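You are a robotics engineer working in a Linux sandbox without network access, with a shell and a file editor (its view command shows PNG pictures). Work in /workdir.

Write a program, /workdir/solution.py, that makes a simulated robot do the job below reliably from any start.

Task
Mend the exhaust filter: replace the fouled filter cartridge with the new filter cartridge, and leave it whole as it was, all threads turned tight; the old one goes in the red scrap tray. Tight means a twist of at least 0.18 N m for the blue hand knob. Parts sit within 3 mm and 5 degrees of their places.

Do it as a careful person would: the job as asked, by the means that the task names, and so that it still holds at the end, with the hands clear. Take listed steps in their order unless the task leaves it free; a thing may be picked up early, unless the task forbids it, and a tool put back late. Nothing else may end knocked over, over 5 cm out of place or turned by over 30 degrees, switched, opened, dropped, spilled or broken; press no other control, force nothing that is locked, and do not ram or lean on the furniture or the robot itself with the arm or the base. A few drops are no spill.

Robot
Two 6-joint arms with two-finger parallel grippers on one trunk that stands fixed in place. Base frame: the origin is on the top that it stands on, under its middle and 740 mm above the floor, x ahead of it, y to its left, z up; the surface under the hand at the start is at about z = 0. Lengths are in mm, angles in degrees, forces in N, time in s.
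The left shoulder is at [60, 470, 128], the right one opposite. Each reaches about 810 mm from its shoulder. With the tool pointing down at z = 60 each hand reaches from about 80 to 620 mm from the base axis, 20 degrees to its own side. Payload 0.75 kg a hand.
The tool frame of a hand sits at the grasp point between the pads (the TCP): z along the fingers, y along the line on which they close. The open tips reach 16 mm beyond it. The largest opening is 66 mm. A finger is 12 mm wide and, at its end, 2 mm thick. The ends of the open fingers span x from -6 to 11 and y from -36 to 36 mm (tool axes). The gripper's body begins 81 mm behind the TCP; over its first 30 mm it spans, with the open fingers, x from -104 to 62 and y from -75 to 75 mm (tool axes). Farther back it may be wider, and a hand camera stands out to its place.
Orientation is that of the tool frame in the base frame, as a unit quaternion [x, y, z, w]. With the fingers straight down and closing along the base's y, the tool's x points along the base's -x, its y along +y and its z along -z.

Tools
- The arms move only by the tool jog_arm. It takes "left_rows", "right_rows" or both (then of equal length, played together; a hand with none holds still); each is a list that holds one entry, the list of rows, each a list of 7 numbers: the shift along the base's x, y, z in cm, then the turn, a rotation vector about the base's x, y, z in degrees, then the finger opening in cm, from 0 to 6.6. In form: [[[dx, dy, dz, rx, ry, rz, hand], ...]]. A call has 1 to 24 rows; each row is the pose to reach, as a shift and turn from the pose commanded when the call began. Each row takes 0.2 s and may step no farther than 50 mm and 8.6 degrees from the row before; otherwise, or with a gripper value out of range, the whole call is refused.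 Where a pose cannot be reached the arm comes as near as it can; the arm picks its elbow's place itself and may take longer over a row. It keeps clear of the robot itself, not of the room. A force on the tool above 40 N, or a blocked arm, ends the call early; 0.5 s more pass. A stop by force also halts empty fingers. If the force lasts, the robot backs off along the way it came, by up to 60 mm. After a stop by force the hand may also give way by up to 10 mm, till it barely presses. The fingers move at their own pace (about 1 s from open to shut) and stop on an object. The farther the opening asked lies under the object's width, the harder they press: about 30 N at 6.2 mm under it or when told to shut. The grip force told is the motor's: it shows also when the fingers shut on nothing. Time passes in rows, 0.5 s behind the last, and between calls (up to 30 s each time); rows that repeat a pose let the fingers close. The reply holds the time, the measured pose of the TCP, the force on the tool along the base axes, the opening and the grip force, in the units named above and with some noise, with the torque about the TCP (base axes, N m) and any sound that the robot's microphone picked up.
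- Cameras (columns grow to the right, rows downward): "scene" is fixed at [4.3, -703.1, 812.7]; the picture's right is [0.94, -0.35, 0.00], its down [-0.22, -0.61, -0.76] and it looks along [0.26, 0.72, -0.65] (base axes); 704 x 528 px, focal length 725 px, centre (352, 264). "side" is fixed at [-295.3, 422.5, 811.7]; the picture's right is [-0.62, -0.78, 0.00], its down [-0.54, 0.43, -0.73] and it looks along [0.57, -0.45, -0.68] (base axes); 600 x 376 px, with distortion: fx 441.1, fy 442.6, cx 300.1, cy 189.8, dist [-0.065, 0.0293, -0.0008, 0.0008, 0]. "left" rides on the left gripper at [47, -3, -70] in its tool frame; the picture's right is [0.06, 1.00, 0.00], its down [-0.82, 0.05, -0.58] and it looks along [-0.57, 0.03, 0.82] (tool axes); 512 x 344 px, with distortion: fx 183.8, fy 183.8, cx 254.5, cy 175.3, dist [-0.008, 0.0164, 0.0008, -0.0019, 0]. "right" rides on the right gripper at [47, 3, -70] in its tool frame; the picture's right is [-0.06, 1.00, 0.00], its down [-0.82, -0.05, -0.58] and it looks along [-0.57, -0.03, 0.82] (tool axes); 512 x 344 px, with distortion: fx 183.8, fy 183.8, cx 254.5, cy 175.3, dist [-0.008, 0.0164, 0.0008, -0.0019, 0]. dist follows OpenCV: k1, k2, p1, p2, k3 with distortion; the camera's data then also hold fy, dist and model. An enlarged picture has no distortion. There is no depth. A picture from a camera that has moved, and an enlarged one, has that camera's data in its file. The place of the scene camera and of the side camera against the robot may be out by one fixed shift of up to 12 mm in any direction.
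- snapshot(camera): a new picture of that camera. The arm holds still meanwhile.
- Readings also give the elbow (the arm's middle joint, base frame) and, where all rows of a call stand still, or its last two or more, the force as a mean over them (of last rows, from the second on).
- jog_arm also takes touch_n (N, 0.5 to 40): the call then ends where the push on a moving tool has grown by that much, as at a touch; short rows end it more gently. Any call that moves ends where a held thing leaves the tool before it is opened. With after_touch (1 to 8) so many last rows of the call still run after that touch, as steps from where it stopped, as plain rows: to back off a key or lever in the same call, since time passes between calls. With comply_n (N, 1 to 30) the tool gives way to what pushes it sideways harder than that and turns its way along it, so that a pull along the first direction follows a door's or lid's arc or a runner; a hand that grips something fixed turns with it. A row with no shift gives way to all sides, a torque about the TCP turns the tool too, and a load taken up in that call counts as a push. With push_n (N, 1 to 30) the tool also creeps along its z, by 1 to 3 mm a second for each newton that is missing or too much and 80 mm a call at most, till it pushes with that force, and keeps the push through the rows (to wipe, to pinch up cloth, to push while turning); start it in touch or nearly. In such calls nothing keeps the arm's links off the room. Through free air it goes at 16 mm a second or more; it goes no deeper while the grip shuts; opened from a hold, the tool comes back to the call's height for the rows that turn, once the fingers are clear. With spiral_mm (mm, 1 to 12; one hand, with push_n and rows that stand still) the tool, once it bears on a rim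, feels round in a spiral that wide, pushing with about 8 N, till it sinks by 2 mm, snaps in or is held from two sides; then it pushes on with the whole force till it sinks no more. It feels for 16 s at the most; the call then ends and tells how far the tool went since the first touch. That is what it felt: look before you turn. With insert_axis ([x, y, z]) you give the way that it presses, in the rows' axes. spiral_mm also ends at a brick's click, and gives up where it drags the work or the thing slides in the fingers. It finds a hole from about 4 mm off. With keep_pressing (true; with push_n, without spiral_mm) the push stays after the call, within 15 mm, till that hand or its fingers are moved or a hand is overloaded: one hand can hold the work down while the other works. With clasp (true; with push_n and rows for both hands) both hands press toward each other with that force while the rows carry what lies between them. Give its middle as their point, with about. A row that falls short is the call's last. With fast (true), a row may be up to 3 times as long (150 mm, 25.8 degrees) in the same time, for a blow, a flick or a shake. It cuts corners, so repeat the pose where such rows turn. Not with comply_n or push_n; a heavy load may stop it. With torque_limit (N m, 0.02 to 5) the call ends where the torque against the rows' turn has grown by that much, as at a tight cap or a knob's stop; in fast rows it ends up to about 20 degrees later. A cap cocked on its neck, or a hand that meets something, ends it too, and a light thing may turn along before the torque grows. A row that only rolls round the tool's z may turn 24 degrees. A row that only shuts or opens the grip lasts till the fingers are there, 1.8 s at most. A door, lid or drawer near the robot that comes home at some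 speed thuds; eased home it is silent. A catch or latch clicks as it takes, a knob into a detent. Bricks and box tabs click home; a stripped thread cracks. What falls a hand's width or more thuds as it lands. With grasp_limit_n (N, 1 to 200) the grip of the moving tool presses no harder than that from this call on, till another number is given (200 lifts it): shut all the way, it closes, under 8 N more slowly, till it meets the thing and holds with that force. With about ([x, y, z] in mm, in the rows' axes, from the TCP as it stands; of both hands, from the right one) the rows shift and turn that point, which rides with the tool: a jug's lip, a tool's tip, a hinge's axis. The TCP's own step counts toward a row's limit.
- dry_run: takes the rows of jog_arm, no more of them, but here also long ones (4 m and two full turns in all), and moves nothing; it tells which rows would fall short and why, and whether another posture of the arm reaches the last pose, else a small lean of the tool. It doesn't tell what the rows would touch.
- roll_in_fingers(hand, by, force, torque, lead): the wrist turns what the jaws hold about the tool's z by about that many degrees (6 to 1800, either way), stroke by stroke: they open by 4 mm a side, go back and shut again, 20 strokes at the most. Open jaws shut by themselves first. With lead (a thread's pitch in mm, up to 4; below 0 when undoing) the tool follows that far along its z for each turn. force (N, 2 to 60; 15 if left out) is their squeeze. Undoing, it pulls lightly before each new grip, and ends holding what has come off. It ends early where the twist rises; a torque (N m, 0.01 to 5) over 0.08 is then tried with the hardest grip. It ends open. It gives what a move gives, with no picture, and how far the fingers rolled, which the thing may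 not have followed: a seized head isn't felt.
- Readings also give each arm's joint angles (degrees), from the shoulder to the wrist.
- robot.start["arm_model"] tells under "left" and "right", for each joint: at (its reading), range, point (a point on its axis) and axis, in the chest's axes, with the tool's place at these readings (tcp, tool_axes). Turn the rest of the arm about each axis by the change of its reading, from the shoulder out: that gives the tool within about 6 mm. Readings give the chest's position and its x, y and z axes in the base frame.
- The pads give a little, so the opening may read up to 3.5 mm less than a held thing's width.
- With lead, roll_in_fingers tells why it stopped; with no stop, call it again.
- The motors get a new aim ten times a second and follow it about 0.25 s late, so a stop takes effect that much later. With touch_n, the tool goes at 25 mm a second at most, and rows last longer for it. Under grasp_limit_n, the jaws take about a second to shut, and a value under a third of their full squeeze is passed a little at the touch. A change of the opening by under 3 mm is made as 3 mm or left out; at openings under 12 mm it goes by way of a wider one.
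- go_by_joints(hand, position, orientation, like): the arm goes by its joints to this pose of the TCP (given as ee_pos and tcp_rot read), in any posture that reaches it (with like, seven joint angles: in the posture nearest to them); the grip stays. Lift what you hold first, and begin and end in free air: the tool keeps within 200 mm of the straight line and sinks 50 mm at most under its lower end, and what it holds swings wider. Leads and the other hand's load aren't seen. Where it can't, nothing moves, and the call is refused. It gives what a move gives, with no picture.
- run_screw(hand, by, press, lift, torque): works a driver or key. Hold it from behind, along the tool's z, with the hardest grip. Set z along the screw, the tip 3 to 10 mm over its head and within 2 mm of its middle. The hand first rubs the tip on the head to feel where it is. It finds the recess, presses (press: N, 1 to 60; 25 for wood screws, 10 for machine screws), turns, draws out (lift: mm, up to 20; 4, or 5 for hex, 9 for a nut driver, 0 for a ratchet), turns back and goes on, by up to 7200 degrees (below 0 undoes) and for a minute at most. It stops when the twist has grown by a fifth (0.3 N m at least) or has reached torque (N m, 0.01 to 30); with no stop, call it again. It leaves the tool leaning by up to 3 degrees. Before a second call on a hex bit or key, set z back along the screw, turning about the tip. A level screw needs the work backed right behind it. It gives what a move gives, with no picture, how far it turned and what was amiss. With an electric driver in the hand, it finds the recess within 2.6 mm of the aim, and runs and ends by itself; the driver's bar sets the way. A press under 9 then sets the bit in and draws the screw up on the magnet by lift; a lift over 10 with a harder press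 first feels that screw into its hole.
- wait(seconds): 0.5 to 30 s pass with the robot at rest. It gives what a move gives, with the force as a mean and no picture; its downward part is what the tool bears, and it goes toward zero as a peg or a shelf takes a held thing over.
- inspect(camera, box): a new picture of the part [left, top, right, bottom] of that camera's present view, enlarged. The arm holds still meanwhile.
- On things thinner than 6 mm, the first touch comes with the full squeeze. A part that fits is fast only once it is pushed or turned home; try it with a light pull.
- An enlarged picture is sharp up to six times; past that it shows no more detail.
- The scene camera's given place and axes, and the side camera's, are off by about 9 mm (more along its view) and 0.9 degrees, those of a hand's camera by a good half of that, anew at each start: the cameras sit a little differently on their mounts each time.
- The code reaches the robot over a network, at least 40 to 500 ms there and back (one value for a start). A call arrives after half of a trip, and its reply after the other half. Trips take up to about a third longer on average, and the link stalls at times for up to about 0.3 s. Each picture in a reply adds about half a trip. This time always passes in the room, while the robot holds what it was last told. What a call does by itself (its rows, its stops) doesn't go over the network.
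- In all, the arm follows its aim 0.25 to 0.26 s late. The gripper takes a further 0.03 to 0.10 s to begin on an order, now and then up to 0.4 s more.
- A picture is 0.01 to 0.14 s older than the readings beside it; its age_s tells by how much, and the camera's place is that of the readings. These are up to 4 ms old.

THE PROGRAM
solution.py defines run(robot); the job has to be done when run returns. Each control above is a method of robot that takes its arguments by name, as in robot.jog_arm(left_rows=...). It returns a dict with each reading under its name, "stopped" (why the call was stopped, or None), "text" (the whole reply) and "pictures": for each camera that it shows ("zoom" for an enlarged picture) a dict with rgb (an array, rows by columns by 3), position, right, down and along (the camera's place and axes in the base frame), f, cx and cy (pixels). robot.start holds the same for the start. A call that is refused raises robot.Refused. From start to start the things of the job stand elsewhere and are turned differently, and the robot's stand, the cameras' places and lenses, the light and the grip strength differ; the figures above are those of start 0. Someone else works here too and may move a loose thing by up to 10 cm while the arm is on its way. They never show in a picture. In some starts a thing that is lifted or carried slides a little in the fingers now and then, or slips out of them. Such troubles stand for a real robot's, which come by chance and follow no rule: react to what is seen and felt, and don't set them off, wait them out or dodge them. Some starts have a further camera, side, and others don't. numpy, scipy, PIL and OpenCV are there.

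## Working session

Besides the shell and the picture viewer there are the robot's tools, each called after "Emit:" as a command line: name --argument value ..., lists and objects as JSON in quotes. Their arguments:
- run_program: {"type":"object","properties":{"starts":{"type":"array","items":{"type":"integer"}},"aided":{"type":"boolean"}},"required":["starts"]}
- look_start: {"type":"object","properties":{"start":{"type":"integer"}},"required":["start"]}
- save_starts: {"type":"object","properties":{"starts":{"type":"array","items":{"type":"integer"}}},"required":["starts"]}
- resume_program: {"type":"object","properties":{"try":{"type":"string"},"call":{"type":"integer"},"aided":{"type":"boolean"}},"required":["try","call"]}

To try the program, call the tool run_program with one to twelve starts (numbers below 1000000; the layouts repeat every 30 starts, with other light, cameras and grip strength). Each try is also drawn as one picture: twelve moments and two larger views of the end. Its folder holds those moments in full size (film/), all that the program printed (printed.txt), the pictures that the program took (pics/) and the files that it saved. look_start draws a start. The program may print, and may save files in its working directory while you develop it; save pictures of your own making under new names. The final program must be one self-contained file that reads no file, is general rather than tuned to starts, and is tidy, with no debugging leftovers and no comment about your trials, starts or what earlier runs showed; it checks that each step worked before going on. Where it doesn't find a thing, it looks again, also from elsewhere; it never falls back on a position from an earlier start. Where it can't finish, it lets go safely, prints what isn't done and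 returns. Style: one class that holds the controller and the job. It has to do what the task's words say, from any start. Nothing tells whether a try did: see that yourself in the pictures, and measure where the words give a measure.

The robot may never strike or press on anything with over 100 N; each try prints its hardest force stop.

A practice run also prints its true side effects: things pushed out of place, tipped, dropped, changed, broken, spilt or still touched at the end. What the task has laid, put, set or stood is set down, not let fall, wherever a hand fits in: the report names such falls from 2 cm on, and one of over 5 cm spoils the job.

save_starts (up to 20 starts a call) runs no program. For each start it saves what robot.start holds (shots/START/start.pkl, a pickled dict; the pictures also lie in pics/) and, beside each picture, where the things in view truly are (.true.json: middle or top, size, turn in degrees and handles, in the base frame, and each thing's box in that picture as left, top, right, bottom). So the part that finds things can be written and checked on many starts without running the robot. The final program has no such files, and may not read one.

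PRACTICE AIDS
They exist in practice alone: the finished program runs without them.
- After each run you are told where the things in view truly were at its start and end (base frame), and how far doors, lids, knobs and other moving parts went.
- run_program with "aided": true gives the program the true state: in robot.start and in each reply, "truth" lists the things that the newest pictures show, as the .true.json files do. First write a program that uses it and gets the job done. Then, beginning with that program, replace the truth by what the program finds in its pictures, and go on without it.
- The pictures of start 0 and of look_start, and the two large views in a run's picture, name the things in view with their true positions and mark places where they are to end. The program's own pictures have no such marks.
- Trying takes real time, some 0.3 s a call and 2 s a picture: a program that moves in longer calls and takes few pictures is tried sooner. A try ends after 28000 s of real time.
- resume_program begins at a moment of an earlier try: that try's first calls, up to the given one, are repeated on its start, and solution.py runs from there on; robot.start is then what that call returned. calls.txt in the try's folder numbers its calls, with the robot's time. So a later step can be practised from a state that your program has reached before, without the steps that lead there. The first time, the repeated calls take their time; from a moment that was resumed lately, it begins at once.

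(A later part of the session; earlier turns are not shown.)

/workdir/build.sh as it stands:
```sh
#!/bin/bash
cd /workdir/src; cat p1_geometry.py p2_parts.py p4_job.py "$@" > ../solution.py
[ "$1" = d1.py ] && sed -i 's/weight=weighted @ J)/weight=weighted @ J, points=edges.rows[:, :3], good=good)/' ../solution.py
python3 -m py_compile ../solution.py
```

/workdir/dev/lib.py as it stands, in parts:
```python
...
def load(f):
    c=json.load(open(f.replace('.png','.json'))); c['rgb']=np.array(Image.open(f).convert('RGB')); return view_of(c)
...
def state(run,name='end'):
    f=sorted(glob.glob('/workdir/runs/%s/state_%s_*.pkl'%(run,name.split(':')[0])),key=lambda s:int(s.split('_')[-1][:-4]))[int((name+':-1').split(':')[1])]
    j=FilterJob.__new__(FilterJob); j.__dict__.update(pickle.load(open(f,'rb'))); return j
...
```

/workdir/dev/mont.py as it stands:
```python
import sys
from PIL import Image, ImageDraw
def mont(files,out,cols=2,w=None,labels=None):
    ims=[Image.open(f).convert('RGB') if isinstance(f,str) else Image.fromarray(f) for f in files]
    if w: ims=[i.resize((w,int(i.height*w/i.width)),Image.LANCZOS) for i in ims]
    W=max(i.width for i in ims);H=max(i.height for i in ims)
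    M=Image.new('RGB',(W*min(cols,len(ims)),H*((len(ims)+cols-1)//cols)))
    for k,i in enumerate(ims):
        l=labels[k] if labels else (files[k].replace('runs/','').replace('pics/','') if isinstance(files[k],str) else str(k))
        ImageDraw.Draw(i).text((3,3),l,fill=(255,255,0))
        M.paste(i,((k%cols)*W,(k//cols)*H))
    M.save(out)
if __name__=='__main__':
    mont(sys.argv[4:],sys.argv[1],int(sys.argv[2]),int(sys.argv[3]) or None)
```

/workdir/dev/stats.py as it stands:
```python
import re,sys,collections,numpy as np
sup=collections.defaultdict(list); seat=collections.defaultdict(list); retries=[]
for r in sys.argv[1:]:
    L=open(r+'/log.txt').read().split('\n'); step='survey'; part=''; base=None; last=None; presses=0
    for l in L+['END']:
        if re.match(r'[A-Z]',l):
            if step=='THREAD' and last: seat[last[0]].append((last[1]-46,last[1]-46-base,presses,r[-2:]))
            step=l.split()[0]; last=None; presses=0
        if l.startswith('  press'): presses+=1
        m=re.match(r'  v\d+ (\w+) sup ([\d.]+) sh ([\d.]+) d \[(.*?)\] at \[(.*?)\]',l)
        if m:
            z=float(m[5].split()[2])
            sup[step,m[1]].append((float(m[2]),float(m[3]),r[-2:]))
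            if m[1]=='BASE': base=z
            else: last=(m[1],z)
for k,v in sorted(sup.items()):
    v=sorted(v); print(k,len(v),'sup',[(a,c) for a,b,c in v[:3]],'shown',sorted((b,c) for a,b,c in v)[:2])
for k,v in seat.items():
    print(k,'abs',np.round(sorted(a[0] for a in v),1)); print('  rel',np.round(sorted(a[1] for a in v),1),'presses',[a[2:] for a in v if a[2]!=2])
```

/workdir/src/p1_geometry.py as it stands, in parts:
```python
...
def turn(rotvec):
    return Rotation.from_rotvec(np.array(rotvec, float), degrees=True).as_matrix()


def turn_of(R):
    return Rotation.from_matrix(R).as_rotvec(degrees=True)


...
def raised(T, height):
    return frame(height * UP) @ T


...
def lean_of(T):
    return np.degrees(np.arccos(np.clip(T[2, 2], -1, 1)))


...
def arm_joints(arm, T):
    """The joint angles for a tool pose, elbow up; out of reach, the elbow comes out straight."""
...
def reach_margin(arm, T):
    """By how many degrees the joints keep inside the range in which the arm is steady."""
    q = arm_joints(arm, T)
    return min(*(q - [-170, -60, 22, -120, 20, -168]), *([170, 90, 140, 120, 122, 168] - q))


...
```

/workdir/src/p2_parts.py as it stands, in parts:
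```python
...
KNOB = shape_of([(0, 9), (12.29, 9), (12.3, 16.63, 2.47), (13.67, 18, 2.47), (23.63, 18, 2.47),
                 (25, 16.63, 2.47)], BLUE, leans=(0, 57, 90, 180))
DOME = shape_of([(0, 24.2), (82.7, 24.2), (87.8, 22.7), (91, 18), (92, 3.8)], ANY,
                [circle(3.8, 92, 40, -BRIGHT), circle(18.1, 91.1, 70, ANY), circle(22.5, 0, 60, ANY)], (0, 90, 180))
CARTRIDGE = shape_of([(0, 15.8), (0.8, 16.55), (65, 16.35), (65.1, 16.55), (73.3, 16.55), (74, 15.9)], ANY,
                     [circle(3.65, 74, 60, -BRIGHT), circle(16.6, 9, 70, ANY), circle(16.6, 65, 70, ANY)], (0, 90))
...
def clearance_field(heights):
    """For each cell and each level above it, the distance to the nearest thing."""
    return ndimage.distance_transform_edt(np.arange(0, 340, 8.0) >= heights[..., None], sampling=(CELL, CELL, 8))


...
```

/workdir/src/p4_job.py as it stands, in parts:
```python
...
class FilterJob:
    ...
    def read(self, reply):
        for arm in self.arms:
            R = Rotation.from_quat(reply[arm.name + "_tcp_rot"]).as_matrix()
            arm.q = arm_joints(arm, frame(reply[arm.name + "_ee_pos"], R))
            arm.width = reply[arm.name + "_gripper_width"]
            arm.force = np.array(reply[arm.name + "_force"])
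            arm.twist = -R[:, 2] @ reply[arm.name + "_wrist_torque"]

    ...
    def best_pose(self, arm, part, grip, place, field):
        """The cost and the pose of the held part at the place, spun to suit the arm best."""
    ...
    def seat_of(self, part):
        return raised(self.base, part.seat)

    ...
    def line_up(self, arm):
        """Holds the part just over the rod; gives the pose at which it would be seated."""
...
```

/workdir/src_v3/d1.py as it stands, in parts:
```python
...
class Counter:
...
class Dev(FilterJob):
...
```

Emit:
run_program --starts '[75,76,78,79,80,81,82,83,84,85,86,87]'

```text
start 75: the program ran to its end; ended at 590 s after 301 calls; force stops 0; side effects: none; picture: runs/031_start75/film.png
truly, at the start (base frame, mm): new filter cartridge middle [72.0, -187.0, 37.0], turned -30.0 degrees; steel filter dome middle [185.0, -120.0, 92.0], turned -90.0 degrees; blue hand knob middle [185.0, -120.0, 150.0], turned -90.0 degrees; scrap top [205.0, 165.0, 4.0], turned -90.0 degrees; filter leaflet middle [436.0, -218.0, 133.0], turned -73.0 degrees
truly, at the end (base frame, mm): new filter cartridge middle [185.0, -120.0, 83.0], turned 31.0 degrees; steel filter dome middle [185.0, -120.0, 92.0], turned -90.0 degrees; blue hand knob middle [185.0, -120.0, 150.0], turned -83.0 degrees; fouled filter cartridge middle [205.0, 172.0, 41.0], turned -18.0 degrees; scrap top [205.0, 165.0, 4.0], turned -90.0 degrees; filter leaflet middle [436.0, -218.0, 133.0], turned -73.0 degrees; red scrap tray middle [205.0, 165.0, 18.0], turned -90.0 degrees
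> the knob is not where it was
The cartridge is changed and the knob is tight.

start 76: the program ran to its end; ended at 674 s after 317 calls; force stops 0; side effects: none; picture: runs/031_start76/film.png
truly, at the start (base frame, mm): new filter cartridge middle [341.0, -216.0, 37.0], turned -114.0 degrees; steel filter dome middle [285.0, -70.0, 92.0], turned -90.0 degrees; blue hand knob middle [285.0, -70.0, 150.0], turned -90.0 degrees; scrap top [305.0, 215.0, 4.0], turned -90.0 degrees; filter leaflet middle [530.0, -148.0, 133.0], turned -105.0 degrees; red scrap tray middle [305.0, 215.0, 18.0], turned -90.0 degrees
truly, at the end (base frame, mm): new filter cartridge middle [285.0, -70.0, 83.0], turned -9.0 degrees; steel filter dome middle [285.0, -69.0, 92.0], turned -90.0 degrees; blue hand knob middle [285.0, -70.0, 150.0], turned -159.0 degrees; fouled filter cartridge middle [305.0, 223.0, 41.0], turned -47.0 degrees; scrap top [305.0, 215.0, 4.0], turned -90.0 degrees; red scrap tray middle [305.0, 215.0, 18.0], turned -90.0 degrees
The cartridge is changed and the knob is tight.

start 78: the program ran to its end; ended at 603 s after 338 calls; force stops 0; side effects: none; picture: runs/031_start78/film.png
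truly, at the start (base frame, mm): new filter cartridge middle [287.0, -157.0, 37.0], turned -67.0 degrees; steel filter dome middle [285.0, -20.0, 92.0], turned -90.0 degrees; blue hand knob middle [285.0, -20.0, 150.0], turned -90.0 degrees; scrap top [305.0, 265.0, 4.0], turned -90.0 degrees; red scrap tray middle [305.0, 265.0, 18.0], turned -90.0 degrees; filter leaflet middle [539.0, -7.0, 133.0], turned -92.0 degrees
truly, at the end (base frame, mm): new filter cartridge middle [285.0, -20.0, 83.0], turned -68.0 degrees; steel filter dome middle [285.0, -19.0, 92.0], turned -92.0 degrees; blue hand knob middle [285.0, -20.0, 150.0], turned -157.0 degrees; fouled filter cartridge middle [295.0, 274.0, 41.0], turned -50.0 degrees; scrap top [305.0, 265.0, 4.0], turned -90.0 degrees; red scrap tray middle [305.0, 265.0, 18.0], turned -90.0 degrees
The cartridge is changed and the knob is tight.

start 79: the program ran to its end; ended at 647 s after 333 calls; force stops 0; side effects: none; picture: runs/031_start79/film.png
truly, at the start (base frame, mm): new filter cartridge middle [145.0, -145.0, 37.0], turned -3.0 degrees; steel filter dome middle [235.0, -20.0, 92.0], turned -90.0 degrees; blue hand knob middle [235.0, -20.0, 150.0], turned -90.0 degrees; scrap top [255.0, 265.0, 4.0], turned -90.0 degrees; red scrap tray middle [255.0, 265.0, 18.0], turned -90.0 degrees; filter leaflet middle [562.0, 54.0, 133.0], turned -87.0 degrees
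truly, at the end (base frame, mm): new filter cartridge middle [235.0, -20.0, 83.0], turned 42.0 degrees; steel filter dome middle [234.0, -20.0, 92.0], turned -89.0 degrees; blue hand knob middle [235.0, -20.0, 150.0], turned -169.0 degrees; fouled filter cartridge middle [254.0, 269.0, 41.0], turned -18.0 degrees; scrap top [255.0, 265.0, 4.0], turned -90.0 degrees; red scrap tray middle [255.0, 265.0, 18.0], turned -90.0 degrees
The cartridge is changed and the knob is tight.

start 80: the program ran to its end; ended at 622 s after 321 calls; force stops 0; side effects: none; picture: runs/031_start80/film.png
truly, at the start (base frame, mm): new filter cartridge middle [157.0, -130.0, 37.0], turned 63.0 degrees; steel filter dome middle [235.0, -20.0, 92.0], turned -90.0 degrees; blue hand knob middle [235.0, -20.0, 150.0], turned -90.0 degrees; scrap top [255.0, 265.0, 4.0], turned -90.0 degrees; filter leaflet middle [474.0, -44.0, 133.0], turned -100.0 degrees; red scrap tray middle [255.0, 265.0, 18.0], turned -90.0 degrees
truly, at the end (base frame, mm): new filter cartridge middle [235.0, -20.0, 83.0], turned 105.0 degrees; steel filter dome middle [235.0, -21.0, 92.0], turned -91.0 degrees; blue hand knob middle [235.0, -20.0, 150.0], turned -28.0 degrees; fouled filter cartridge middle [252.0, 272.0, 41.0], turned -16.0 degrees; scrap top [255.0, 265.0, 4.0], turned -90.0 degrees; red scrap tray middle [255.0, 265.0, 18.0], turned -90.0 degrees
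The cartridge is changed and the knob is tight.

start 81: the program ran to its end; ended at 712 s after 334 calls; force stops 0; side effects: none; picture: runs/031_start81/film.png
truly, at the start (base frame, mm): new filter cartridge middle [384.0, 14.0, 37.0], turned -79.0 degrees; steel filter dome middle [285.0, -20.0, 92.0], turned -90.0 degrees; blue hand knob middle [285.0, -20.0, 150.0], turned -90.0 degrees; scrap top [305.0, 265.0, 4.0], turned -90.0 degrees; red scrap tray middle [305.0, 265.0, 18.0], turned -90.0 degrees; filter leaflet middle [577.0, -102.0, 133.0], turned -87.0 degrees
truly, at the end (base frame, mm): new filter cartridge middle [285.0, -20.0, 83.0], turned -34.0 degrees; steel filter dome middle [285.0, -21.0, 92.0], turned -90.0 degrees; blue hand knob middle [285.0, -20.0, 150.0], turned -173.0 degrees; fouled filter cartridge middle [300.0, 272.0, 41.0], turned -31.0 degrees; scrap top [305.0, 265.0, 4.0], turned -90.0 degrees; red scrap tray middle [305.0, 265.0, 18.0], turned -90.0 degrees
The cartridge is changed and the knob is tight.

start 82: the program ran to its end; ended at 662 s after 307 calls; force stops 0; side effects: none; picture: runs/031_start82/film.png
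truly, at the start (base frame, mm): new filter cartridge middle [113.0, -245.0, 37.0], turned 99.0 degrees; steel filter dome middle [285.0, -120.0, 92.0], turned -90.0 degrees; blue hand knob middle [285.0, -120.0, 150.0], turned -90.0 degrees; scrap top [305.0, 165.0, 4.0], turned -90.0 degrees; filter leaflet middle [601.0, -227.0, 133.0], turned -104.0 degrees; red scrap tray middle [305.0, 165.0, 18.0], turned -90.0 degrees
truly, at the end (base frame, mm): new filter cartridge middle [285.0, -120.0, 83.0], turned 173.0 degrees; steel filter dome middle [285.0, -119.0, 92.0], turned -90.0 degrees; blue hand knob middle [285.0, -120.0, 150.0], turned -26.0 degrees; fouled filter cartridge middle [312.0, 169.0, 41.0], turned -15.0 degrees; scrap top [305.0, 165.0, 4.0], turned -90.0 degrees; red scrap tray middle [305.0, 165.0, 18.0], turned -90.0 degrees
> the dome is not where it was
The cartridge is changed and the knob is tight.

start 83: the program ran to its end; ended at 596 s after 292 calls; force stops 0; side effects: none; picture: runs/031_start83/film.png
truly, at the start (base frame, mm): new filter cartridge middle [57.0, -189.0, 37.0], turned 170.0 degrees; steel filter dome middle [185.0, -120.0, 92.0], turned -90.0 degrees; blue hand knob middle [185.0, -120.0, 150.0], turned -90.0 degrees; scrap top [205.0, 165.0, 4.0], turned -90.0 degrees; filter leaflet middle [485.0, -123.0, 133.0], turned -91.0 degrees
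truly, at the end (base frame, mm): new filter cartridge middle [185.0, -120.0, 83.0], turned 154.0 degrees; steel filter dome middle [185.0, -120.0, 92.0], turned -100.0 degrees; blue hand knob middle [185.0, -120.0, 150.0], turned -33.0 degrees; fouled filter cartridge middle [211.0, 166.0, 41.0], turned -14.0 degrees; scrap top [205.0, 165.0, 4.0], turned -90.0 degrees; red scrap tray middle [205.0, 165.0, 18.0], turned -90.0 degrees; filter leaflet middle [485.0, -123.0, 133.0], turned -91.0 degrees
The cartridge is changed and the knob is tight.

start 84: the program ran to its end; ended at 657 s after 338 calls; force stops 0; side effects: none; picture: runs/031_start84/film.png
truly, at the start (base frame, mm): new filter cartridge middle [181.0, -199.0, 37.0], turned -74.0 degrees; steel filter dome middle [235.0, -70.0, 92.0], turned -90.0 degrees; blue hand knob middle [235.0, -70.0, 150.0], turned -90.0 degrees; scrap top [255.0, 215.0, 4.0], turned -90.0 degrees; filter leaflet middle [510.0, -166.0, 133.0], turned -99.0 degrees; red scrap tray middle [255.0, 215.0, 18.0], turned -90.0 degrees
truly, at the end (base frame, mm): new filter cartridge middle [235.0, -70.0, 83.0], turned -75.0 degrees; steel filter dome middle [235.0, -71.0, 92.0], turned -90.0 degrees; blue hand knob middle [235.0, -70.0, 150.0], turned -34.0 degrees; fouled filter cartridge middle [249.0, 225.0, 41.0], turned -16.0 degrees; scrap top [255.0, 215.0, 4.0], turned -90.0 degrees; red scrap tray middle [255.0, 215.0, 18.0], turned -90.0 degrees; filter leaflet middle [510.0, -166.0, 133.0], turned -99.0 degrees
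The cartridge is changed and the knob is tight.

start 85: the program ran to its end; ended at 618 s after 287 calls; force stops 0; side effects: none; picture: runs/031_start85/film.png
truly, at the start (base frame, mm): new filter cartridge middle [313.0, 52.0, 37.0], turned -19.0 degrees; steel filter dome middle [235.0, 30.0, 92.0], turned -90.0 degrees; blue hand knob middle [235.0, 30.0, 150.0], turned -90.0 degrees; scrap top [255.0, 315.0, 4.0], turned -90.0 degrees; red scrap tray middle [255.0, 315.0, 18.0], turned -90.0 degrees
truly, at the end (base frame, mm): new filter cartridge middle [235.0, 30.0, 83.0], turned 131.0 degrees; steel filter dome middle [235.0, 29.0, 92.0], turned -99.0 degrees; blue hand knob middle [235.0, 30.0, 150.0], turned -54.0 degrees; fouled filter cartridge middle [252.0, 323.0, 41.0], turned 0.0 degrees; scrap top [255.0, 315.0, 4.0], turned -90.0 degrees; red scrap tray middle [255.0, 315.0, 18.0], turned -90.0 degrees
The cartridge is changed and the knob is tight.

start 86: the program ran to its end; ended at 961 s after 589 calls; force stops 0; side effects: none; picture: runs/031_start86/film.png
truly, at the start (base frame, mm): new filter cartridge middle [280.0, -105.0, 37.0], turned -19.0 degrees; steel filter dome middle [285.0, -20.0, 92.0], turned -90.0 degrees; blue hand knob middle [285.0, -20.0, 150.0], turned -90.0 degrees; scrap top [305.0, 265.0, 4.0], turned -90.0 degrees; filter leaflet middle [509.0, -105.0, 133.0], turned -84.0 degrees; red scrap tray middle [305.0, 265.0, 18.0], turned -90.0 degrees
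truly, at the end (base frame, mm): new filter cartridge middle [285.0, -20.0, 83.0], turned -107.0 degrees; steel filter dome middle [284.0, -20.0, 92.0], turned -89.0 degrees; blue hand knob middle [285.0, -20.0, 150.0], turned 25.0 degrees; fouled filter cartridge middle [304.0, 268.0, 41.0], turned -41.0 degrees; scrap top [305.0, 265.0, 4.0], turned -90.0 degrees; red scrap tray middle [305.0, 265.0, 18.0], turned -90.0 degrees
The cartridge is changed and the knob is tight.

start 87: the program ran to its end; ended at 583 s after 314 calls; force stops 0; side effects: none; picture: runs/031_start87/film.png
truly, at the start (base frame, mm): new filter cartridge middle [216.0, -169.0, 37.0], turned -17.0 degrees; steel filter dome middle [285.0, -120.0, 92.0], turned -90.0 degrees; blue hand knob middle [285.0, -120.0, 150.0], turned -90.0 degrees; scrap top [305.0, 165.0, 4.0], turned -90.0 degrees; filter leaflet middle [499.0, -158.0, 133.0], turned -103.0 degrees; red scrap tray middle [305.0, 165.0, 18.0], turned -90.0 degrees
truly, at the end (base frame, mm): new filter cartridge middle [285.0, -120.0, 83.0], turned -47.0 degrees; steel filter dome middle [285.0, -121.0, 92.0], turned -90.0 degrees; blue hand knob middle [285.0, -120.0, 150.0], turned -63.0 degrees; fouled filter cartridge middle [312.0, 172.0, 41.0], turned -14.0 degrees; scrap top [305.0, 165.0, 4.0], turned -90.0 degrees; red scrap tray middle [305.0, 165.0, 18.0], turned -90.0 degrees; filter leaflet middle [499.0, -158.0, 133.0], turned -103.0 degrees
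The cartridge is changed and the knob is tight.
```

```bash
cd /workdir; ./L 031_start86 | grep '^[A-Z]'; ./L 031_start86 | sed -n '/^SCREW/,/^TIGHTEN/p' | head -60 | cut -c1-130; python3 dev/stats.py runs/031_* 2>&1 | tail -16 | cut -c1-170
```

```text
LOCATE new cartridge 33
UNSCREW  call 38 t 98
SET_ASIDE  call 98 t 206 right
PICK  call 110 t 228 dome
SET_ASIDE  call 121 t 246 right
PICK  call 132 t 263 fouled cartridge
SCRAP  call 146 t 287 left
PICK  call 161 t 310 new cartridge
THREAD  call 175 t 334 right
PICK  call 192 t 358 dome
THREAD  call 207 t 380 right
PICK  call 235 t 410 knob
SCREW  call 247 t 430 right
TIGHTEN  call 555 t 892 right
SCREW  call 247 t 430 right
  v51 BASE sup 0.95 sh 0.33 d [-0.2  0.3  2.4] at [282.9 -12.8   2.4] lean 0.4
  v52 KNOB sup 0.98 sh 1.00 d [-1.  -0.8  0.1] at [279.4 -14.7 157.8] lean 2.0
  settle False 7 [-2.9 -2.3  0.7  0.1 -1. ] z 181
  settle False 7 [-2.2 -1.7  1.9  0.1 -0.7] z 178
  press 5 short 7.0 [-0.61 -4.13  1.98] F [1.4 3.9 2. ] foot [282.05 -16.4  148.1 ]
  press -8 short 4.1 [-0.31 -3.45  3.89] F [-1.9 -5.1 -3.6] foot [283.91 -24.34 154.36]
  press -13 short 2.5 [-0.02 -3.93 10.49] F [-2.7 -5.5 -4. ] foot [284.23 -24.78 160.96]
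  v53 KNOB sup 1.00 sh 1.00 d [-0.3 -0.5  0.1] at [284.1 -25.3 161.1] lean 2.8
  v54 BASE sup 0.98 sh 0.34 d [-0.2  0.   2.2] at [283.  -13.    2.2] lean 0.3
  v55 KNOB sup 0.96 sh 1.00 d [-0.9 -0.6  0.2] at [279.5 -16.1 158.9] lean 1.4
  settle False 7 [-1.  -2.6  1.5 -0.1 -0.7] z 180
  settle False 7 [-2.2 -2.3  0.4 -0.1 -0.8] z 178
  press 5 short 7.0 [-1.44 -3.01  1.97] F [3.3 8.3 6.9] foot [281.18 -15.34 147.9 ]
  press -8 short 3.7 [-0.7  -2.25  4.27] F [-1.5 -6.4 -2.9] foot [279.91 -20.43 152.85]
  press -13 short 0.5 [-0.55 -2.28 13.54] F [-4.1 -7.7 -3.2] foot [280.16 -20.42 162.13]
  v56 KNOB sup 1.00 sh 1.00 d [-0.6 -0.8  0.1] at [279.6 -21.7 162.2] lean 2.9
  v57 BASE sup 0.97 sh 0.34 d [-0.2  0.5  2.5] at [283.  -12.6   2.5] lean 0.4
  v58 KNOB sup 0.98 sh 1.00 d [-0.4 -0.3 -0.2] at [279.7 -15.5 157.8] lean 1.9
  settle False 7 [-0.3 -3.  -1.1 -0.4 -0.6] z 181
  settle False 7 [-2.4 -3.4  0.3 -0.1 -1. ] z 178
  press 5 short 6.8 [-2.2  -3.42  1.76] F [4.3 7.6 7.8] foot [281.53 -15.33 147.97]
  press -8 short 3.7 [-1.02 -2.14  4.27] F [-2.7 -5.2 -4. ] foot [279.   -18.35 152.43]
  press -13 short 0.6 [-0.65 -2.64 12.37] F [-3.3 -7.3 -3.7] foot [279.36 -18.84 160.53]
  v59 KNOB sup 0.98 sh 1.00 d [-0.3 -1.   0.2] at [279.4 -19.6 160.7] lean 4.4
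  v60 BASE sup 0.94 sh 0.30 d [-0.3  0.7  2.4] at [282.9 -12.4   2.4] lean 0.4
  v61 KNOB sup 0.98 sh 1.00 d [-1.4 -1.  -0.7] at [277.8 -14.7 157.4] lean 1.5
  settle False 7 [-0.7 -3.3 -0.5 -0.3 -0.9] z 182
  settle False 7 [-0.9 -2.3  0.5 -0.3 -0.6] z 179
  press 5 short 6.6 [-2.13 -2.47  1.65] F [2.9 8.4 7.1] foot [279.7  -13.11 147.77]
  press -8 short 4.3 [-1.01 -2.16  3.74] F [-1.8 -5.2 -3.8] foot [279.54 -19.59 151.73]
  press -13 short 3.0 [-0.93 -3.13 10.04] F [-3.3 -6.2 -3. ] foot [279.63 -20.56 158.03]
  v62 KNOB sup 0.98 sh 1.00 d [-0.4 -0.5  0.3] at [279.2 -20.8 158.3] lean 1.0
  v63 BASE sup 1.00 sh 0.33 d [-0.2 -0.3  2.1] at [283.  -13.3   2.1] lean 0.3
  v64 KNOB sup 0.98 sh 1.00 d [-0.9 -0.5 -2.7] at [280.3 -15.2 155.1] lean 1.4
  settle False 7 [-2.1 -2.5 -0.  -0.2 -1. ] z 184
  settle False 7 [-0.2 -2.3  0.5 -0.3 -0.4] z 182
  press 5 short 7.1 [-1.04 -1.73  2.07] F [4.6 8.9 9. ] foot [280.85 -15.44 147.85]
  press -8 short 0.5 [-0.52 -1.51  8.48] F [-4.3 -9.4 -4.3] foot [279.43 -19.02 155.97]
  v65 KNOB sup 0.98 sh 1.00 d [-0.4 -0.6  0.5] at [279.  -19.7 156.4] lean 2.1
  v66 BASE sup 0.95 sh 0.48 d [-0.7 -0.3 -0.4] at [282.4 -12.6  -0.4] lean 0.1
  v67 KNOB sup 0.98 sh 1.00 d [-0.8 -0.4  0. ] at [282.9 -16.4 161.6] lean 0.9
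  settle False 7 [-1.9 -2.6  2.2 -0.  -0.7] z 182
  settle False 7 [ 0.5 -3.  -1.2 -0.3 -0.7] z 179
  press 5 short 9.4 [-0.03 -3.44  4.42] F [4.5 7.4 8.3] foot [280.92 -16.37 147.68]
  press -8 short 0.3 [-0.01 -1.61  7.67] F [-4.3 -7.7 -4.3] foot [280.91 -19.59 155.64]
  v68 KNOB sup 0.96 sh 1.00 d [-0.4 -0.6  0.1] at [280.5 -20.2 155.7] lean 2.1
  v69 BASE sup 0.93 sh 0.49 d [-0.5 -0.1 -0.4] at [282.6 -12.4  -0.4] lean 0.1
  v70 KNOB sup 0.96 sh 1.00 d [-0.9 -0.8 -4.4] at [281.5 -16.9 156.5] lean 1.1
  settle False 7 [-1.3 -2.9  0.6 -0.4 -0.9] z 186
  settle False 7 [-0.3 -1.7  1.9 -0.2 -0.6] z 184
  press 5 short 9.1 [-1.62 -2.77  4.1 ] F [ 5.6 10.5  8. ] foot [281.47 -16.65 147.36]
  press -8 short 0.7 [-1.73 -1.42  7.34] F [-4.2 -8.2 -3.6] foot [278.61 -20.2  154.9 ]
  v71 KNOB sup 0.98 sh 1.00 d [-0.5 -0.6  0.1] at [278.1 -20.8 155. ] lean 3.0
  v72 BASE sup 0.97 sh 0.49 d [-0.9 -0.6 -0.6] at [282.2 -12.9  -0.6] lean 0.2
  v73 KNOB sup 0.98 sh 1.00 d [-0.8 -0.6  0.4] at [283.3 -16.8 162. ] lean 1.2
  settle False 7 [-0.8 -2.4 -0.9 -0.3 -0.7] z 186
  settle False 7 [-2.2 -1.4  1.9  0.2 -0.7] z 183
  press 5 short 9.1 [-2.41 -2.6   4.05] F [4.5 9.2 9.6] foot [280.04 -14.83 147.17]
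  press -8 short 0.3 [-1.01 -1.63  7.66] F [-4.1 -8.7 -4.8] foot [279.1  -18.86 155.24]
('PICK', 'DOME') 73 sup [(0.0, '82'), (0.64, '84'), (0.68, '84')] shown [(0.0, '82'), (0.9, '80')]
('PICK', 'KNOB') 37 sup [(0.0, '75'), (0.9, '78'), (0.91, '75')] shown [(0.0, '75'), (1.0, '75')]
('SCRAP', 'CARTRIDGE') 24 sup [(0.64, '82'), (0.72, '87'), (0.73, '83')] shown [(0.67, '87'), (0.69, '82')]
('SCREW', 'BASE') 22 sup [(0.83, '82'), (0.85, '84'), (0.86, '85')] shown [(0.3, '86'), (0.31, '84')]
('SCREW', 'KNOB') 32 sup [(0.92, '85'), (0.93, '83'), (0.93, '87')] shown [(1.0, '75'), (1.0, '76')]
('SET_ASIDE', 'DOME') 24 sup [(0.68, '84'), (0.76, '87'), (0.77, '81')] shown [(1.0, '75'), (1.0, '75')]
('SET_ASIDE', 'KNOB') 24 sup [(0.85, '85'), (0.89, '87'), (0.93, '75')] shown [(1.0, '75'), (1.0, '75')]
('THREAD', 'BASE') 24 sup [(0.82, '82'), (0.85, '83'), (0.9, '75')] shown [(0.51, '85'), (0.52, '78')]
('THREAD', 'CARTRIDGE') 48 sup [(0.65, '86'), (0.68, '82'), (0.69, '87')] shown [(0.82, '80'), (0.83, '76')]
('THREAD', 'DOME') 48 sup [(0.69, '75'), (0.7, '78'), (0.72, '83')] shown [(0.85, '87'), (0.88, '76')]
('TIGHTEN', 'KNOB') 12 sup [(0.8, '81'), (0.86, '86'), (0.89, '75')] shown [(1.0, '75'), (1.0, '76')]
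('UNSCREW', 'KNOB') 24 sup [(0.91, '83'), (0.93, '79'), (0.94, '76')] shown [(1.0, '75'), (1.0, '75')]
CARTRIDGE abs [0.  0.2 0.3 0.4 0.6 0.8 0.9 0.9 1.  1.3 1.7 1.7]
  rel [-1.2 -1.  -0.8 -0.6 -0.5 -0.4 -0.2  0.4  0.5  0.8  1.1  1.4] presses []
DOME abs [0.8 0.8 1.  1.2 1.3 1.4 1.4 1.4 1.5 1.8 2.  2.6]
  rel [-0.   0.1  0.2  0.4  0.8  0.9  1.1  1.2  1.3  1.5  2.1  2.4] presses []
```

```bash
cd /workdir; ./L 031_start86 | head -3; ./L 031_start86 | grep -n 'settle\|^[A-Z]' | awk '/settle/{printf "%s%s ", substr($3,1,1),$4; next}{printf "\n%s: ", $1}'; echo; cat > dev/k14.py <<'E'
exec(open('/workdir/dev/lib.py').read())
for nm in ('screw:0','tighten:0'):
    j=state('031_start86',nm); a=j.arms[1]
    print(a.q,a.sag,a.offsets); print(a.grip[:3,3],lean_of(a.grip))
    seat=j.best_pose(a,j.knob,a.grip,j.seat_of(j.knob),None)[1]
    for h in (0,14,22): print(arm_joints(a,raised(seat,h)@inv(a.grip)),reach_margin(a,raised(seat,h)@inv(a.grip)))
print(j.reply['text'][:900])
E
python3 dev/k14.py; sed -n 252,268p runs/031_start86/calls.txt | cut -c1-260
```

```text
left [-1.9   0.41  0.26  6.89  1.25 -1.17] [-4.26  0.26  1.27 -0.2   0.2   0.01]
right [ 0.18  0.86 -1.67  1.87 -0.19  0.21] [-0.92 -4.81  2.76  0.31 -0.25 -0.01]
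base [282.93 -12.49] sightings 16

5:LOCATE: 
8:UNSCREW: F5 T3 F5 T1 T2 T1 T2 
32:SET_ASIDE: T2 
39:PICK: T1 T2 
47:SET_ASIDE: T2 
54:PICK: T1 F4 
62:SCRAP: T1 
71:PICK: F4 T2 
79:THREAD: T2 T1 
89:PICK: T3 F4 
97:THREAD: F7 F7 
107:PICK: T3 T1 
115:SCREW: F7 F7 F7 F7 F7 F7 F7 F7 F7 F7 F7 F7 F7 F7 F7 F7 F7 F7 F7 F7 F5 F5 F5 F5 
197:TIGHTEN: F5 F5 
[ 77.42  17.45  75.22  -1.25  88.08 107.  ] [-0.77  0.87 -0.95  1.24 -0.22 -1.26] [ 0.18  0.86 -1.67  1.87 -0.19  0.21]
[-0.09 -0.33 24.06] 179.31633790593793
[  64.17   43.72   43.86   -0.44   92.95 -159.87] 8.13248034347609
[  64.17   43.98   40.73   -0.44   95.82 -159.89] 8.110583464789727
[  64.17   44.23   38.76   -0.44   97.53 -159.9 ] 8.097372004048736
[ 63.82  41.2   48.19  -2.24  90.89 159.63] [-0.32 -1.49  1.5   0.9  -1.8  -0.35] [ 0.18  0.86 -1.67  1.87 -0.19  0.21]
[ 2.1  -0.19 22.66] 179.55998957120704
[  64.04   43.07   45.23    0.09   92.13 -159.98] 8.0245341311919
[  64.04   43.27   42.2     0.09   94.96 -159.97] 8.028967124747311
[  64.04   43.48   40.31    0.09   96.64 -159.97] 8.031629438580921
t: 892.5
left_ee_pos: [225.1, 383.3, 314.9]
left_tcp_rot: [0.015, 0.998, -0.063, -0.005]
left_force: [-0.3, 0.5, 0.6]
left_wrist_torque: [-0.01, -0.01, -0.01]
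left_gripper_width: 52.5
left_grip_force: 0.1
left_joint angles: [20.1, -31.3, 0.0, 102.2, 7.4, 107.2, 20.6]
left_elbow: [-38.0, 506.0, 414.9]
right_ee_pos: [287.7, -24.4, 161.8]
right_tcp_rot: [0.742, 0.67, 0.005, 0.019]
right_force: [-1.6, -4.1, -7.8]
right_wrist_torque: [0.16, -0.27, 0.01]
right_gripper_width: 34.6
right_grip_force: 25.6
right_joint angles: [63.8, 29.9, 0.0, 59.5, -2.2, 90.9, 159.6]
right_elbow: [149.2, -289.2, 358.2]
right joints allow a turn about the tool's z of: [10.0, -330.0]
chest position: [-0.1, -0.1, 128.0]
chest axes: [[1.0, 0.0, -0.0001], [0.0, 1.0, 0.0], [0.0001, 0.0, 1.0]]
252 443.9 s jog_arm
253 444.0 s inspect
254 445.4 s jog_arm
255 446.2 s jog_arm
256 447.0 s jog_arm
257 447.8 s jog_arm
258 448.6 s jog_arm
259 449.4 s jog_arm
260 450.2 s jog_arm
261 451.4 s jog_arm
262 452.2 s jog_arm
263 453.0 s jog_arm
264 453.8 s jog_arm
265 454.7 s jog_arm
266 455.5 s jog_arm
267 456.3 s jog_arm
268 458.3 s jog_arm
```

```bash
cd /workdir; cat src/r2.py; ./L 031_start86 | sed -n '/^PICK  call 192/,/^SCREW/p' | cut -c1-130;  ./L 031_start86 | tail -52 | grep -v '^  turn' | cut -c1-130; grep -c 'out of reach' runs/031_start86/*.txt
```

```text
def restore(robot, path):
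    j = Dev(Counter(robot, int(path.split('_')[-1][:-4])))
    keep = j.robot
    j.__dict__.update(pickle.load(open('/workdir/runs/' + path, 'rb')))
    j.robot = keep
    for p in j.parts: p.shape = {'knob': KNOB, 'dome': DOME}.get(p.name, CARTRIDGE)
    return j


def run(robot):
    j = restore(robot, '017_start4/state_tighten_270.pkl')
    arm = j.arms[0]
    for stroke in range(4):
        j.regrip(arm)
        out = []
        while arm.q[5] < 100:
            ok = j.roll(arm, 60, 3, torque_limit=0.15)
            out.append('%.0f:%.2f/%.1f' % (arm.q[5], arm.torque[2], arm_joints(arm, arm.command)[5] - arm.q[5]))
            if not ok: print(j.reply['stopped']); break
        print(' '.join(out), arm.width)
        j.knob.pose = raised(j.knob.pose, -0.8)
        if not ok: break
    for i in range(3):
        j.read(robot.wait(seconds=0.5)); print(arm.q[5], arm.torque)
    for i in range(3):
        j.roll(arm, 2, 1); print(arm.q[5], arm.torque)
PICK  call 192 t 358 dome
  plan dome right 64 [ 200.94 -175.43   48.34] lean 0 tilt 8 yaw 0 sway 0 cpu 0.5
  v40 DOME sup 0.81 sh 1.00 d [-0.9  0.8  0.5] at [ 200.1 -174.5    2.9] lean 0.2
  settle True 3 [0.3 0.8 2.2 0.3 0.1] z 121
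  v41 DOME sup 0.86 sh 1.00 d [-0.1 -0.  -0.2] at [ 200.1 -174.3    2.7] lean 0.3
  settle False 4 [-0.3  1.7  1.6 -0.2 -0. ] z 67
  width 47.5
  v42 DOME sup 0.89 sh 1.00 d [ 0.1  1.9 -0.2] at [ 201.8 -168.2  161.1] lean 0.5
THREAD  call 207 t 380 right
  v43 BASE sup 0.96 sh 0.55 d [0.5 0.7 0.8] at [283.4 -11.4   0.8] lean 0.2
  v44 DOME sup 0.97 sh 1.00 d [-0.   0.2  0.1] at [282.8 -12.5 157.4] lean 0.4
  settle False 7 [ 0.1  1.3  0.8 -0.3 -0.1] z 221
  v45 DOME sup 0.92 sh 1.00 d [-0.   0.3 -0. ] at [284.  -12.   68.7] lean 0.4
  settle False 7 [ 1.4 -0.7 -1.8  0.3 -0.1] z 135
  press 0 short 1.8 [-0.76  0.08  1.79] F [3.4 2.5 0.2] foot [282.6  -11.47  48.6 ]
  press 5 short 5.0 [-0.73  0.1   0.02] F [ 1.8  4.9 12.1] foot [282.63 -11.18  46.83]
  v46 DOME sup 0.86 sh 0.90 d [-0.2 -0.1  0. ] at [282.5 -11.5  46.9] lean 0.2
  v47 DOME sup 0.88 sh 0.95 d [-0.9 -1.1 -0.1] at [281.6 -12.8  46.8] lean 0.4
PICK  call 235 t 410 knob
  plan knob right 22 [142.96 -84.6   13.16] lean 0 tilt 0 yaw -30 sway 0 cpu 0.6
  v48 KNOB sup 0.93 sh 1.00 d [-0.   0.3  0.4] at [142.9 -84.2   1.1] lean 0.2
  settle True 3 [ 0.6 -0.6 -2.4  0.3 -0.3] z 52
  v49 KNOB sup 0.98 sh 1.00 d [-0.1 -0.  -0.5] at [142.8 -84.2   0.6] lean 0.4
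  settle True 1 [ 0.4 -0.7  2.2 -0.3 -0.1] z 23
  width 34.3
  v50 KNOB sup 0.98 sh 1.00 d [-0.3 -1.  -0.2] at [142.7 -82.3 184.9] lean 1.1
SCREW  call 247 t 430 right
  settle False 7 [-0.3 -1.7  1.9 -0.2 -0.6] z 184
  press 5 short 9.1 [-1.62 -2.77  4.1 ] F [ 5.6 10.5  8. ] foot [281.47 -16.65 147.36]
  press -8 short 0.7 [-1.73 -1.42  7.34] F [-4.2 -8.2 -3.6] foot [278.61 -20.2  154.9 ]
  v71 KNOB sup 0.98 sh 1.00 d [-0.5 -0.6  0.1] at [278.1 -20.8 155. ] lean 3.0
  v72 BASE sup 0.97 sh 0.49 d [-0.9 -0.6 -0.6] at [282.2 -12.9  -0.6] lean 0.2
  v73 KNOB sup 0.98 sh 1.00 d [-0.8 -0.6  0.4] at [283.3 -16.8 162. ] lean 1.2
  settle False 7 [-0.8 -2.4 -0.9 -0.3 -0.7] z 186
  settle False 7 [-2.2 -1.4  1.9  0.2 -0.7] z 183
  press 5 short 9.1 [-2.41 -2.6   4.05] F [4.5 9.2 9.6] foot [280.04 -14.83 147.17]
  press -8 short 0.3 [-1.01 -1.63  7.66] F [-4.1 -8.7 -4.8] foot [279.1  -18.86 155.24]
  v74 KNOB sup 1.00 sh 1.00 d [-0.2 -1.  -0.5] at [279.1 -19.1 154.8] lean 6.1
  v75 BASE sup 0.95 sh 0.43 d [-1.2 -1.2 -1. ] at [282.1 -13.5  -1. ] lean 0.2
  v76 KNOB sup 0.96 sh 1.00 d [-1.1 -0.3 -0.4] at [282.8 -15.5 160.5] lean 1.2
  settle False 7 [-0.3 -0.8 -1.3 -0.3 -0.8] z 186
  settle False 7 [-0.2 -2.   6.6 -0.4 -0.3] z 183
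  press 5 short 7.4 [-1.43 -0.78  2.36] F [ 6.8 13.3  7.2] foot [282.51 -14.53 145.1 ]
  press -8 short 5.2 [-1.03 -0.76 13.19] F [ -5.1 -11.2  -5.9] foot [280.89 -16.81 163.64]
  v77 KNOB sup 0.98 sh 1.00 d [-0.4 -1.1  0.3] at [280.3 -18.6 164. ] lean 6.3
  v78 BASE sup 0.96 sh 0.47 d [-0.9 -0.7 -0.8] at [282.2 -13.   -0.8] lean 0.2
  v79 KNOB sup 0.98 sh 1.00 d [-1.1 -0.5 -2.7] at [282.  -15.5 159.2] lean 0.9
  settle False 7 [-1.6 -1.1  3.7  0.2 -0.5] z 189
  settle False 7 [ 0.1 -2.1  6.  -0.1 -0.2] z 186
  press 5 short 4.9 [ 2.06 -2.34 -0.15] F [ 7.9 14.2  8. ] foot [282.93 -13.75 142.74]
  press -8 short 8.0 [-0.02  0.24  0.05] F [ -6.4 -11.7 -15.9] foot [281.02 -14.42 141.94]
  settle False 5 [-1.4 -2.3 -0.2 -0.3 -0.8] z 165
  width 34.3
  settle False 5 [-1.  -0.8  0.8  0.  -0.4] z 164
  width 34.3
  settle False 5 [-1.5 -2.9 -1.8 -0.4 -0.9] z 163
  width 33.7
  settle False 5 [-1.3 -1.5  0.4 -0.2 -0.5] z 162
  width 34.3
TIGHTEN  call 555 t 892 right
  settle False 5 [-1.5 -2.9 -0.4 -0.4 -0.8] z 161
  width 33.3
  settle False 5 [-2.3 -1.8  2.4 -0.  -0.5] z 160
  width 34.3
   STOP 949: stopped in row 8 (right hand): the torque grew by the amount asked; the commanded pose is now the measured one
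  v80 KNOB sup 0.86 sh 1.00 d [-0.8 -0.5 -0.7] at [282.8 -12.4 136.8] lean 2.2
runs/031_start86/calls.txt:0
runs/031_start86/log.txt:0
runs/031_start86/printed.txt:0
```

```bash
cd /workdir; cat > src/r5.py <<'E'


def restore(robot, path):
    j = Dev(Counter(robot, int(path.split('_')[-1][:-4])))
    keep = j.robot
    j.__dict__.update(pickle.load(open('/workdir/runs/' + path, 'rb')))
    j.robot = keep
    j.clutter_field = clearance_field(np.maximum(j.clutter, 1))
    for p in j.parts: p.shape = {'knob': KNOB, 'dome': DOME}.get(p.name, CARTRIDGE)
    return j


def run(robot):
    j = restore(robot, '031_start86/state_screw_247.pkl')
    arm = j.arms[1]
    follow = j.follow
    def logged(arm, path, free=True):
        r = follow(arm, path, free)
        goal = arm_joints(arm, path[-1]) - arm.offsets
        print('n%2d' % len(path), 'q-goal', (arm.q - goal).round(2), 'lead', (arm_joints(arm, arm.command) - arm.q).round(2), 'sag', arm.sag.round(2))
        return r
    j.follow = logged
    j.line_up(arm)
    print(j.reply['text'][:300])
E
./build.sh d1.py r5.py
```

```text
(no output)
```

Emit:
resume_program --try "031_start86" --call 247

```text
start 86: the program ran to its end; ended at 451 s after 13 calls; force stops 0; side effects: wf knob is still touched; picture: runs/032_start86/film.png
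truly, at the start (base frame, mm): new filter cartridge middle [280.0, -105.0, 37.0], turned -19.0 degrees; steel filter dome middle [285.0, -20.0, 92.0], turned -90.0 degrees; blue hand knob middle [285.0, -20.0, 150.0], turned -90.0 degrees; scrap top [305.0, 265.0, 4.0], turned -90.0 degrees; filter leaflet middle [509.0, -105.0, 133.0], turned -84.0 degrees; red scrap tray middle [305.0, 265.0, 18.0], turned -90.0 degrees
truly, at the end (base frame, mm): new filter cartridge middle [285.0, -20.0, 83.0], turned -107.0 degrees; steel filter dome middle [284.0, -20.0, 92.0], turned -89.0 degrees; blue hand knob middle [283.0, -23.0, 168.0], turned 38.0 degrees; fouled filter cartridge middle [304.0, 268.0, 41.0], turned -41.0 degrees; scrap top [305.0, 265.0, 4.0], turned -90.0 degrees; filter leaflet middle [509.0, -105.0, 133.0], turned -84.0 degrees; red scrap tray middle [305.0, 265.0, 18.0], turned -90.0 degrees
n42 q-goal [-0.26  5.62 -9.3   0.31  5.95 -1.08] lead [-0.61 -4.07  7.93  0.75 -5.98 -0.33] sag [-0.71 -1.5   1.5   0.93 -1.5  -0.48]
n 5 q-goal [-0.27  1.29 -1.99  0.01  2.25 -0.47] lead [-0.34 -3.47  3.91  0.74 -3.93  0.15] sag [-0.44 -1.5   1.5   0.92 -1.5  -0.  ]
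n 6 q-goal [ 0.03  0.79 -1.14  0.03  1.78  0.08] lead [-0.56 -2.97  3.06  0.72 -3.46 -0.23] sag [-0.46 -1.5   1.5   0.9  -1.5  -0.08]
n 3 q-goal [-0.03  0.73 -1.03  0.08  1.64  0.09] lead [-0.53 -2.91  2.95  1.   -3.32 -0.32] sag [-0.46 -1.5   1.5   0.9  -1.5  -0.17]
n 1 q-goal [-0.    0.52 -0.7   0.01  1.43  0.11] lead [-0.47 -2.7   2.62  0.75 -3.11 -0.44] sag [-0.46 -1.5   1.5   0.9  -1.5  -0.29]
n 1 q-goal [-0.    0.53 -0.75  0.01  1.47  0.11] lead [-0.47 -3.01  2.97  0.72 -3.45 -0.55] sag [-0.46 -1.5   1.5   0.9  -1.5  -0.4 ]
n 1 q-goal [ 0.01 -0.07  0.16 -0.22  0.74 -0.09] lead [-0.47 -2.41  2.06  0.94 -2.72 -0.46] sag [-0.46 -1.5   1.5   0.9  -1.5  -0.4 ]
n 1 q-goal [ 0.01 -0.1  -0.13  0.2   0.83 -0.16] lead [-0.5  -1.34  1.21  0.88 -2.51 -0.09] sag [-0.46 -1.5   1.5   0.9  -1.5  -0.24]
n 1 q-goal [-0.01  0.08 -0.19  0.03  0.88  0.12] lead [-0.51 -0.9   2.11  0.69 -2.86 -0.21] sag [-0.46 -1.5   1.5   0.87 -1.5  -0.24]
n 1 q-goal [ 0.02  0.01  0.2  -0.14  0.71  0.14] lead [-0.51 -1.78  1.72  0.82 -2.69 -0.53] sag [-0.46 -1.5   1.5   0.87 -1.5  -0.38]
t: 450.6
left_ee_pos: [225.1, 383.3, 315.0]
left_tcp_rot: [0.015, 0.998, -0.063, -0.006]
left_force: [1.0, -0.4, 0.8]
left_wrist_torque: [0.01, -0.02, 0.01]
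left_gripper_width: 52.5
left_grip_force: 0.0
left_joint angles: [20.1, -31.3, 0.0, 102.2, 7.4, 107.2, 20.7]
left_elbow: [-38.0, 506.1, 415.0]
```

Emit:
save_starts --starts '[86,83,85]'

```text
shots/86: start.pkl, pics/000_scene.true.json, pics/000_right.true.json, pics/000_left.true.json, pics/000_side.true.json
shots/83: start.pkl, pics/000_scene.true.json, pics/000_right.true.json, pics/000_left.true.json, pics/000_side.true.json
shots/85: start.pkl, pics/000_scene.true.json, pics/000_right.true.json, pics/000_left.true.json, pics/000_side.true.json
```

```bash
cd /workdir; cat > dev/k15.py <<'E'
exec(open('/workdir/dev/lib.py').read())
for f in sorted(glob.glob('/workdir/shots/*/start.pkl'),key=lambda s:int(s.split('/')[-2]))[-16:]:
    s=pickle.load(open(f,'rb'))
    print(f.split('/')[-2],*[ (np.array(s[h+'_ee_pos']),turn_of(Rotation.from_quat(s[h+'_tcp_rot']).as_matrix()@turn([0,180,0]))) for h in ('left','right')])
print(s.keys()); print(s['text'][:1500])
E
python3 dev/k15.py | sed 's/array//g'
```

```text
17 (([295.6, 194.6, 335.4]), ([ 0.69,  0.57, -0.11])) (([271.3, -98.5, 312. ]), ([-0.8 ,  0.34,  0.34]))
18 (([264.8, 116. , 312.2]), ([ 0.8 ,  0.34, -0.34])) (([ 266.4, -111.2,  311.8]), ([-0.69,  0.46,  0.23]))
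19 (([294. , 196.9, 312.4]), ([ 0.69,  0.57, -0.23])) (([281.9, -62.5, 311.4]), ([-0.69,  0.34,  0.23]))
20 (([259.7, 126.7, 311.8]), ([ 0.8 ,  0.46, -0.23])) (([ 300.7, -469.3,  325.1]), ([0.11, 0.57, 0.23]))
21 (([305.9, 177. , 312.6]), ([ 0.57,  0.57, -0.34])) (([279.3, -75. , 311.3]), ([-0.92,  0.46,  0.23]))
22 (([300.7, 469.5, 325.1]), ([ 0.11,  0.57, -0.  ])) (([ 360.9, -370.5,  313.2]), ([-0.34,  0.69,  0.  ]))
23 (([300.4, 469.8, 324.5]), ([ 0.11,  0.69, -0.  ])) (([ 352.3, -393.3,  313.5]), ([-0.34,  0.57,  0.11]))
24 (([276.8,  82.6, 311.8]), ([ 0.8 ,  0.46, -0.34])) (([ 308.6, -171.4,  312.2]), ([-0.34,  0.57,  0.34]))
25 (([287.1, 304.6, 313.8]), ([ 0.34,  0.34, -0.11])) (([ 300.6, -469.7,  325. ]), ([0.  , 0.69, 0.23]))
26 (([260.8, 123.8, 311.8]), ([ 0.8 ,  0.34, -0.34])) (([271.5, -97.4, 312. ]), ([-0.69,  0.46,  0.34]))
27 (([300.7, 469.8, 324.4]), ([ 0.11,  0.69, -0.  ])) (([ 280.7, -215.6,  313.3]), ([-0.57,  0.34,  0.23]))
28 (([297.6, 190.9, 312.3]), ([ 0.69,  0.46, -0.11])) (([ 300.5, -469.8,  324.9]), ([ 0.11,  0.69, -0.23]))
29 (([290.4, 202.7, 339.4]), ([ 0.69,  0.46, -0.11])) (([ 300.4, -469.8,  325.2]), ([-0.11,  0.69,  0.11]))
83 (([300.7, 469.4, 335.6]), ([0.11, 0.69, 0.11])) (([ 268.9, -230. ,  339.4]), ([-0.46,  0.46,  0.23]))
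85 (([276.4, 314.8, 358.7]), ([ 0.34,  0.46, -0.  ])) (([ 300.5, -469.9,  324.9]), ([0.  , 0.69, 0.23]))
86 (([258.7, 128.5, 311.8]), ([ 0.8 ,  0.46, -0.34])) (([278.3, -77. , 312. ]), ([-0.8 ,  0.46,  0.23]))
dict_keys(['stopped', 'text', 't', 'left_ee_pos', 'left_tcp_rot', 'left_force', 'left_wrist_torque', 'left_gripper_width', 'left_grip_force', 'left_joint angles', 'left_elbow', 'right_ee_pos', 'right_tcp_rot', 'right_force', 'right_wrist_torque', 'right_gripper_width', 'right_grip_force', 'right_joint angles', 'right_elbow', 'chest position', 'chest axes', 'pictures', 'arm_model'])
t: 0.0
left_ee_pos: [258.7, 128.5, 311.8]
left_tcp_rot: [0.003, 1.0, 0.007, -0.004]
left_force: [-0.5, -0.4, 0.3]
left_wrist_torque: [-0.02, 0.02, 0.01]
left_gripper_width: 66.0
left_grip_force: 0.0
left_joint angles: [59.8, 11.0, 0.0, 59.5, 0.0, 110.5, 59.5]
left_elbow: [118.0, 369.9, 411.0]
right_ee_pos: [278.3, -77.0, 312.0]
right_tcp_rot: [-0.002, 1.0, -0.007, -0.004]
right_force: [-0.4, 0.2, -0.7]
right_wrist_torque: [-0.02, 0.02, -0.01]
right_gripper_width: 66.0
right_grip_force: 0.0
right_joint angles: [61.0, 27.0, 0.0, 34.5, 0.0, 119.4, 60.7]
right_elbow: [152.0, -305.1, 368.2]
chest position: [-0.1, -0.1, 128.0]
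chest axes: [[1.0, -0.0002, 0.0], [0.0002, 1.0, 0.0], [0.0, 0.0, 1.0]]
```

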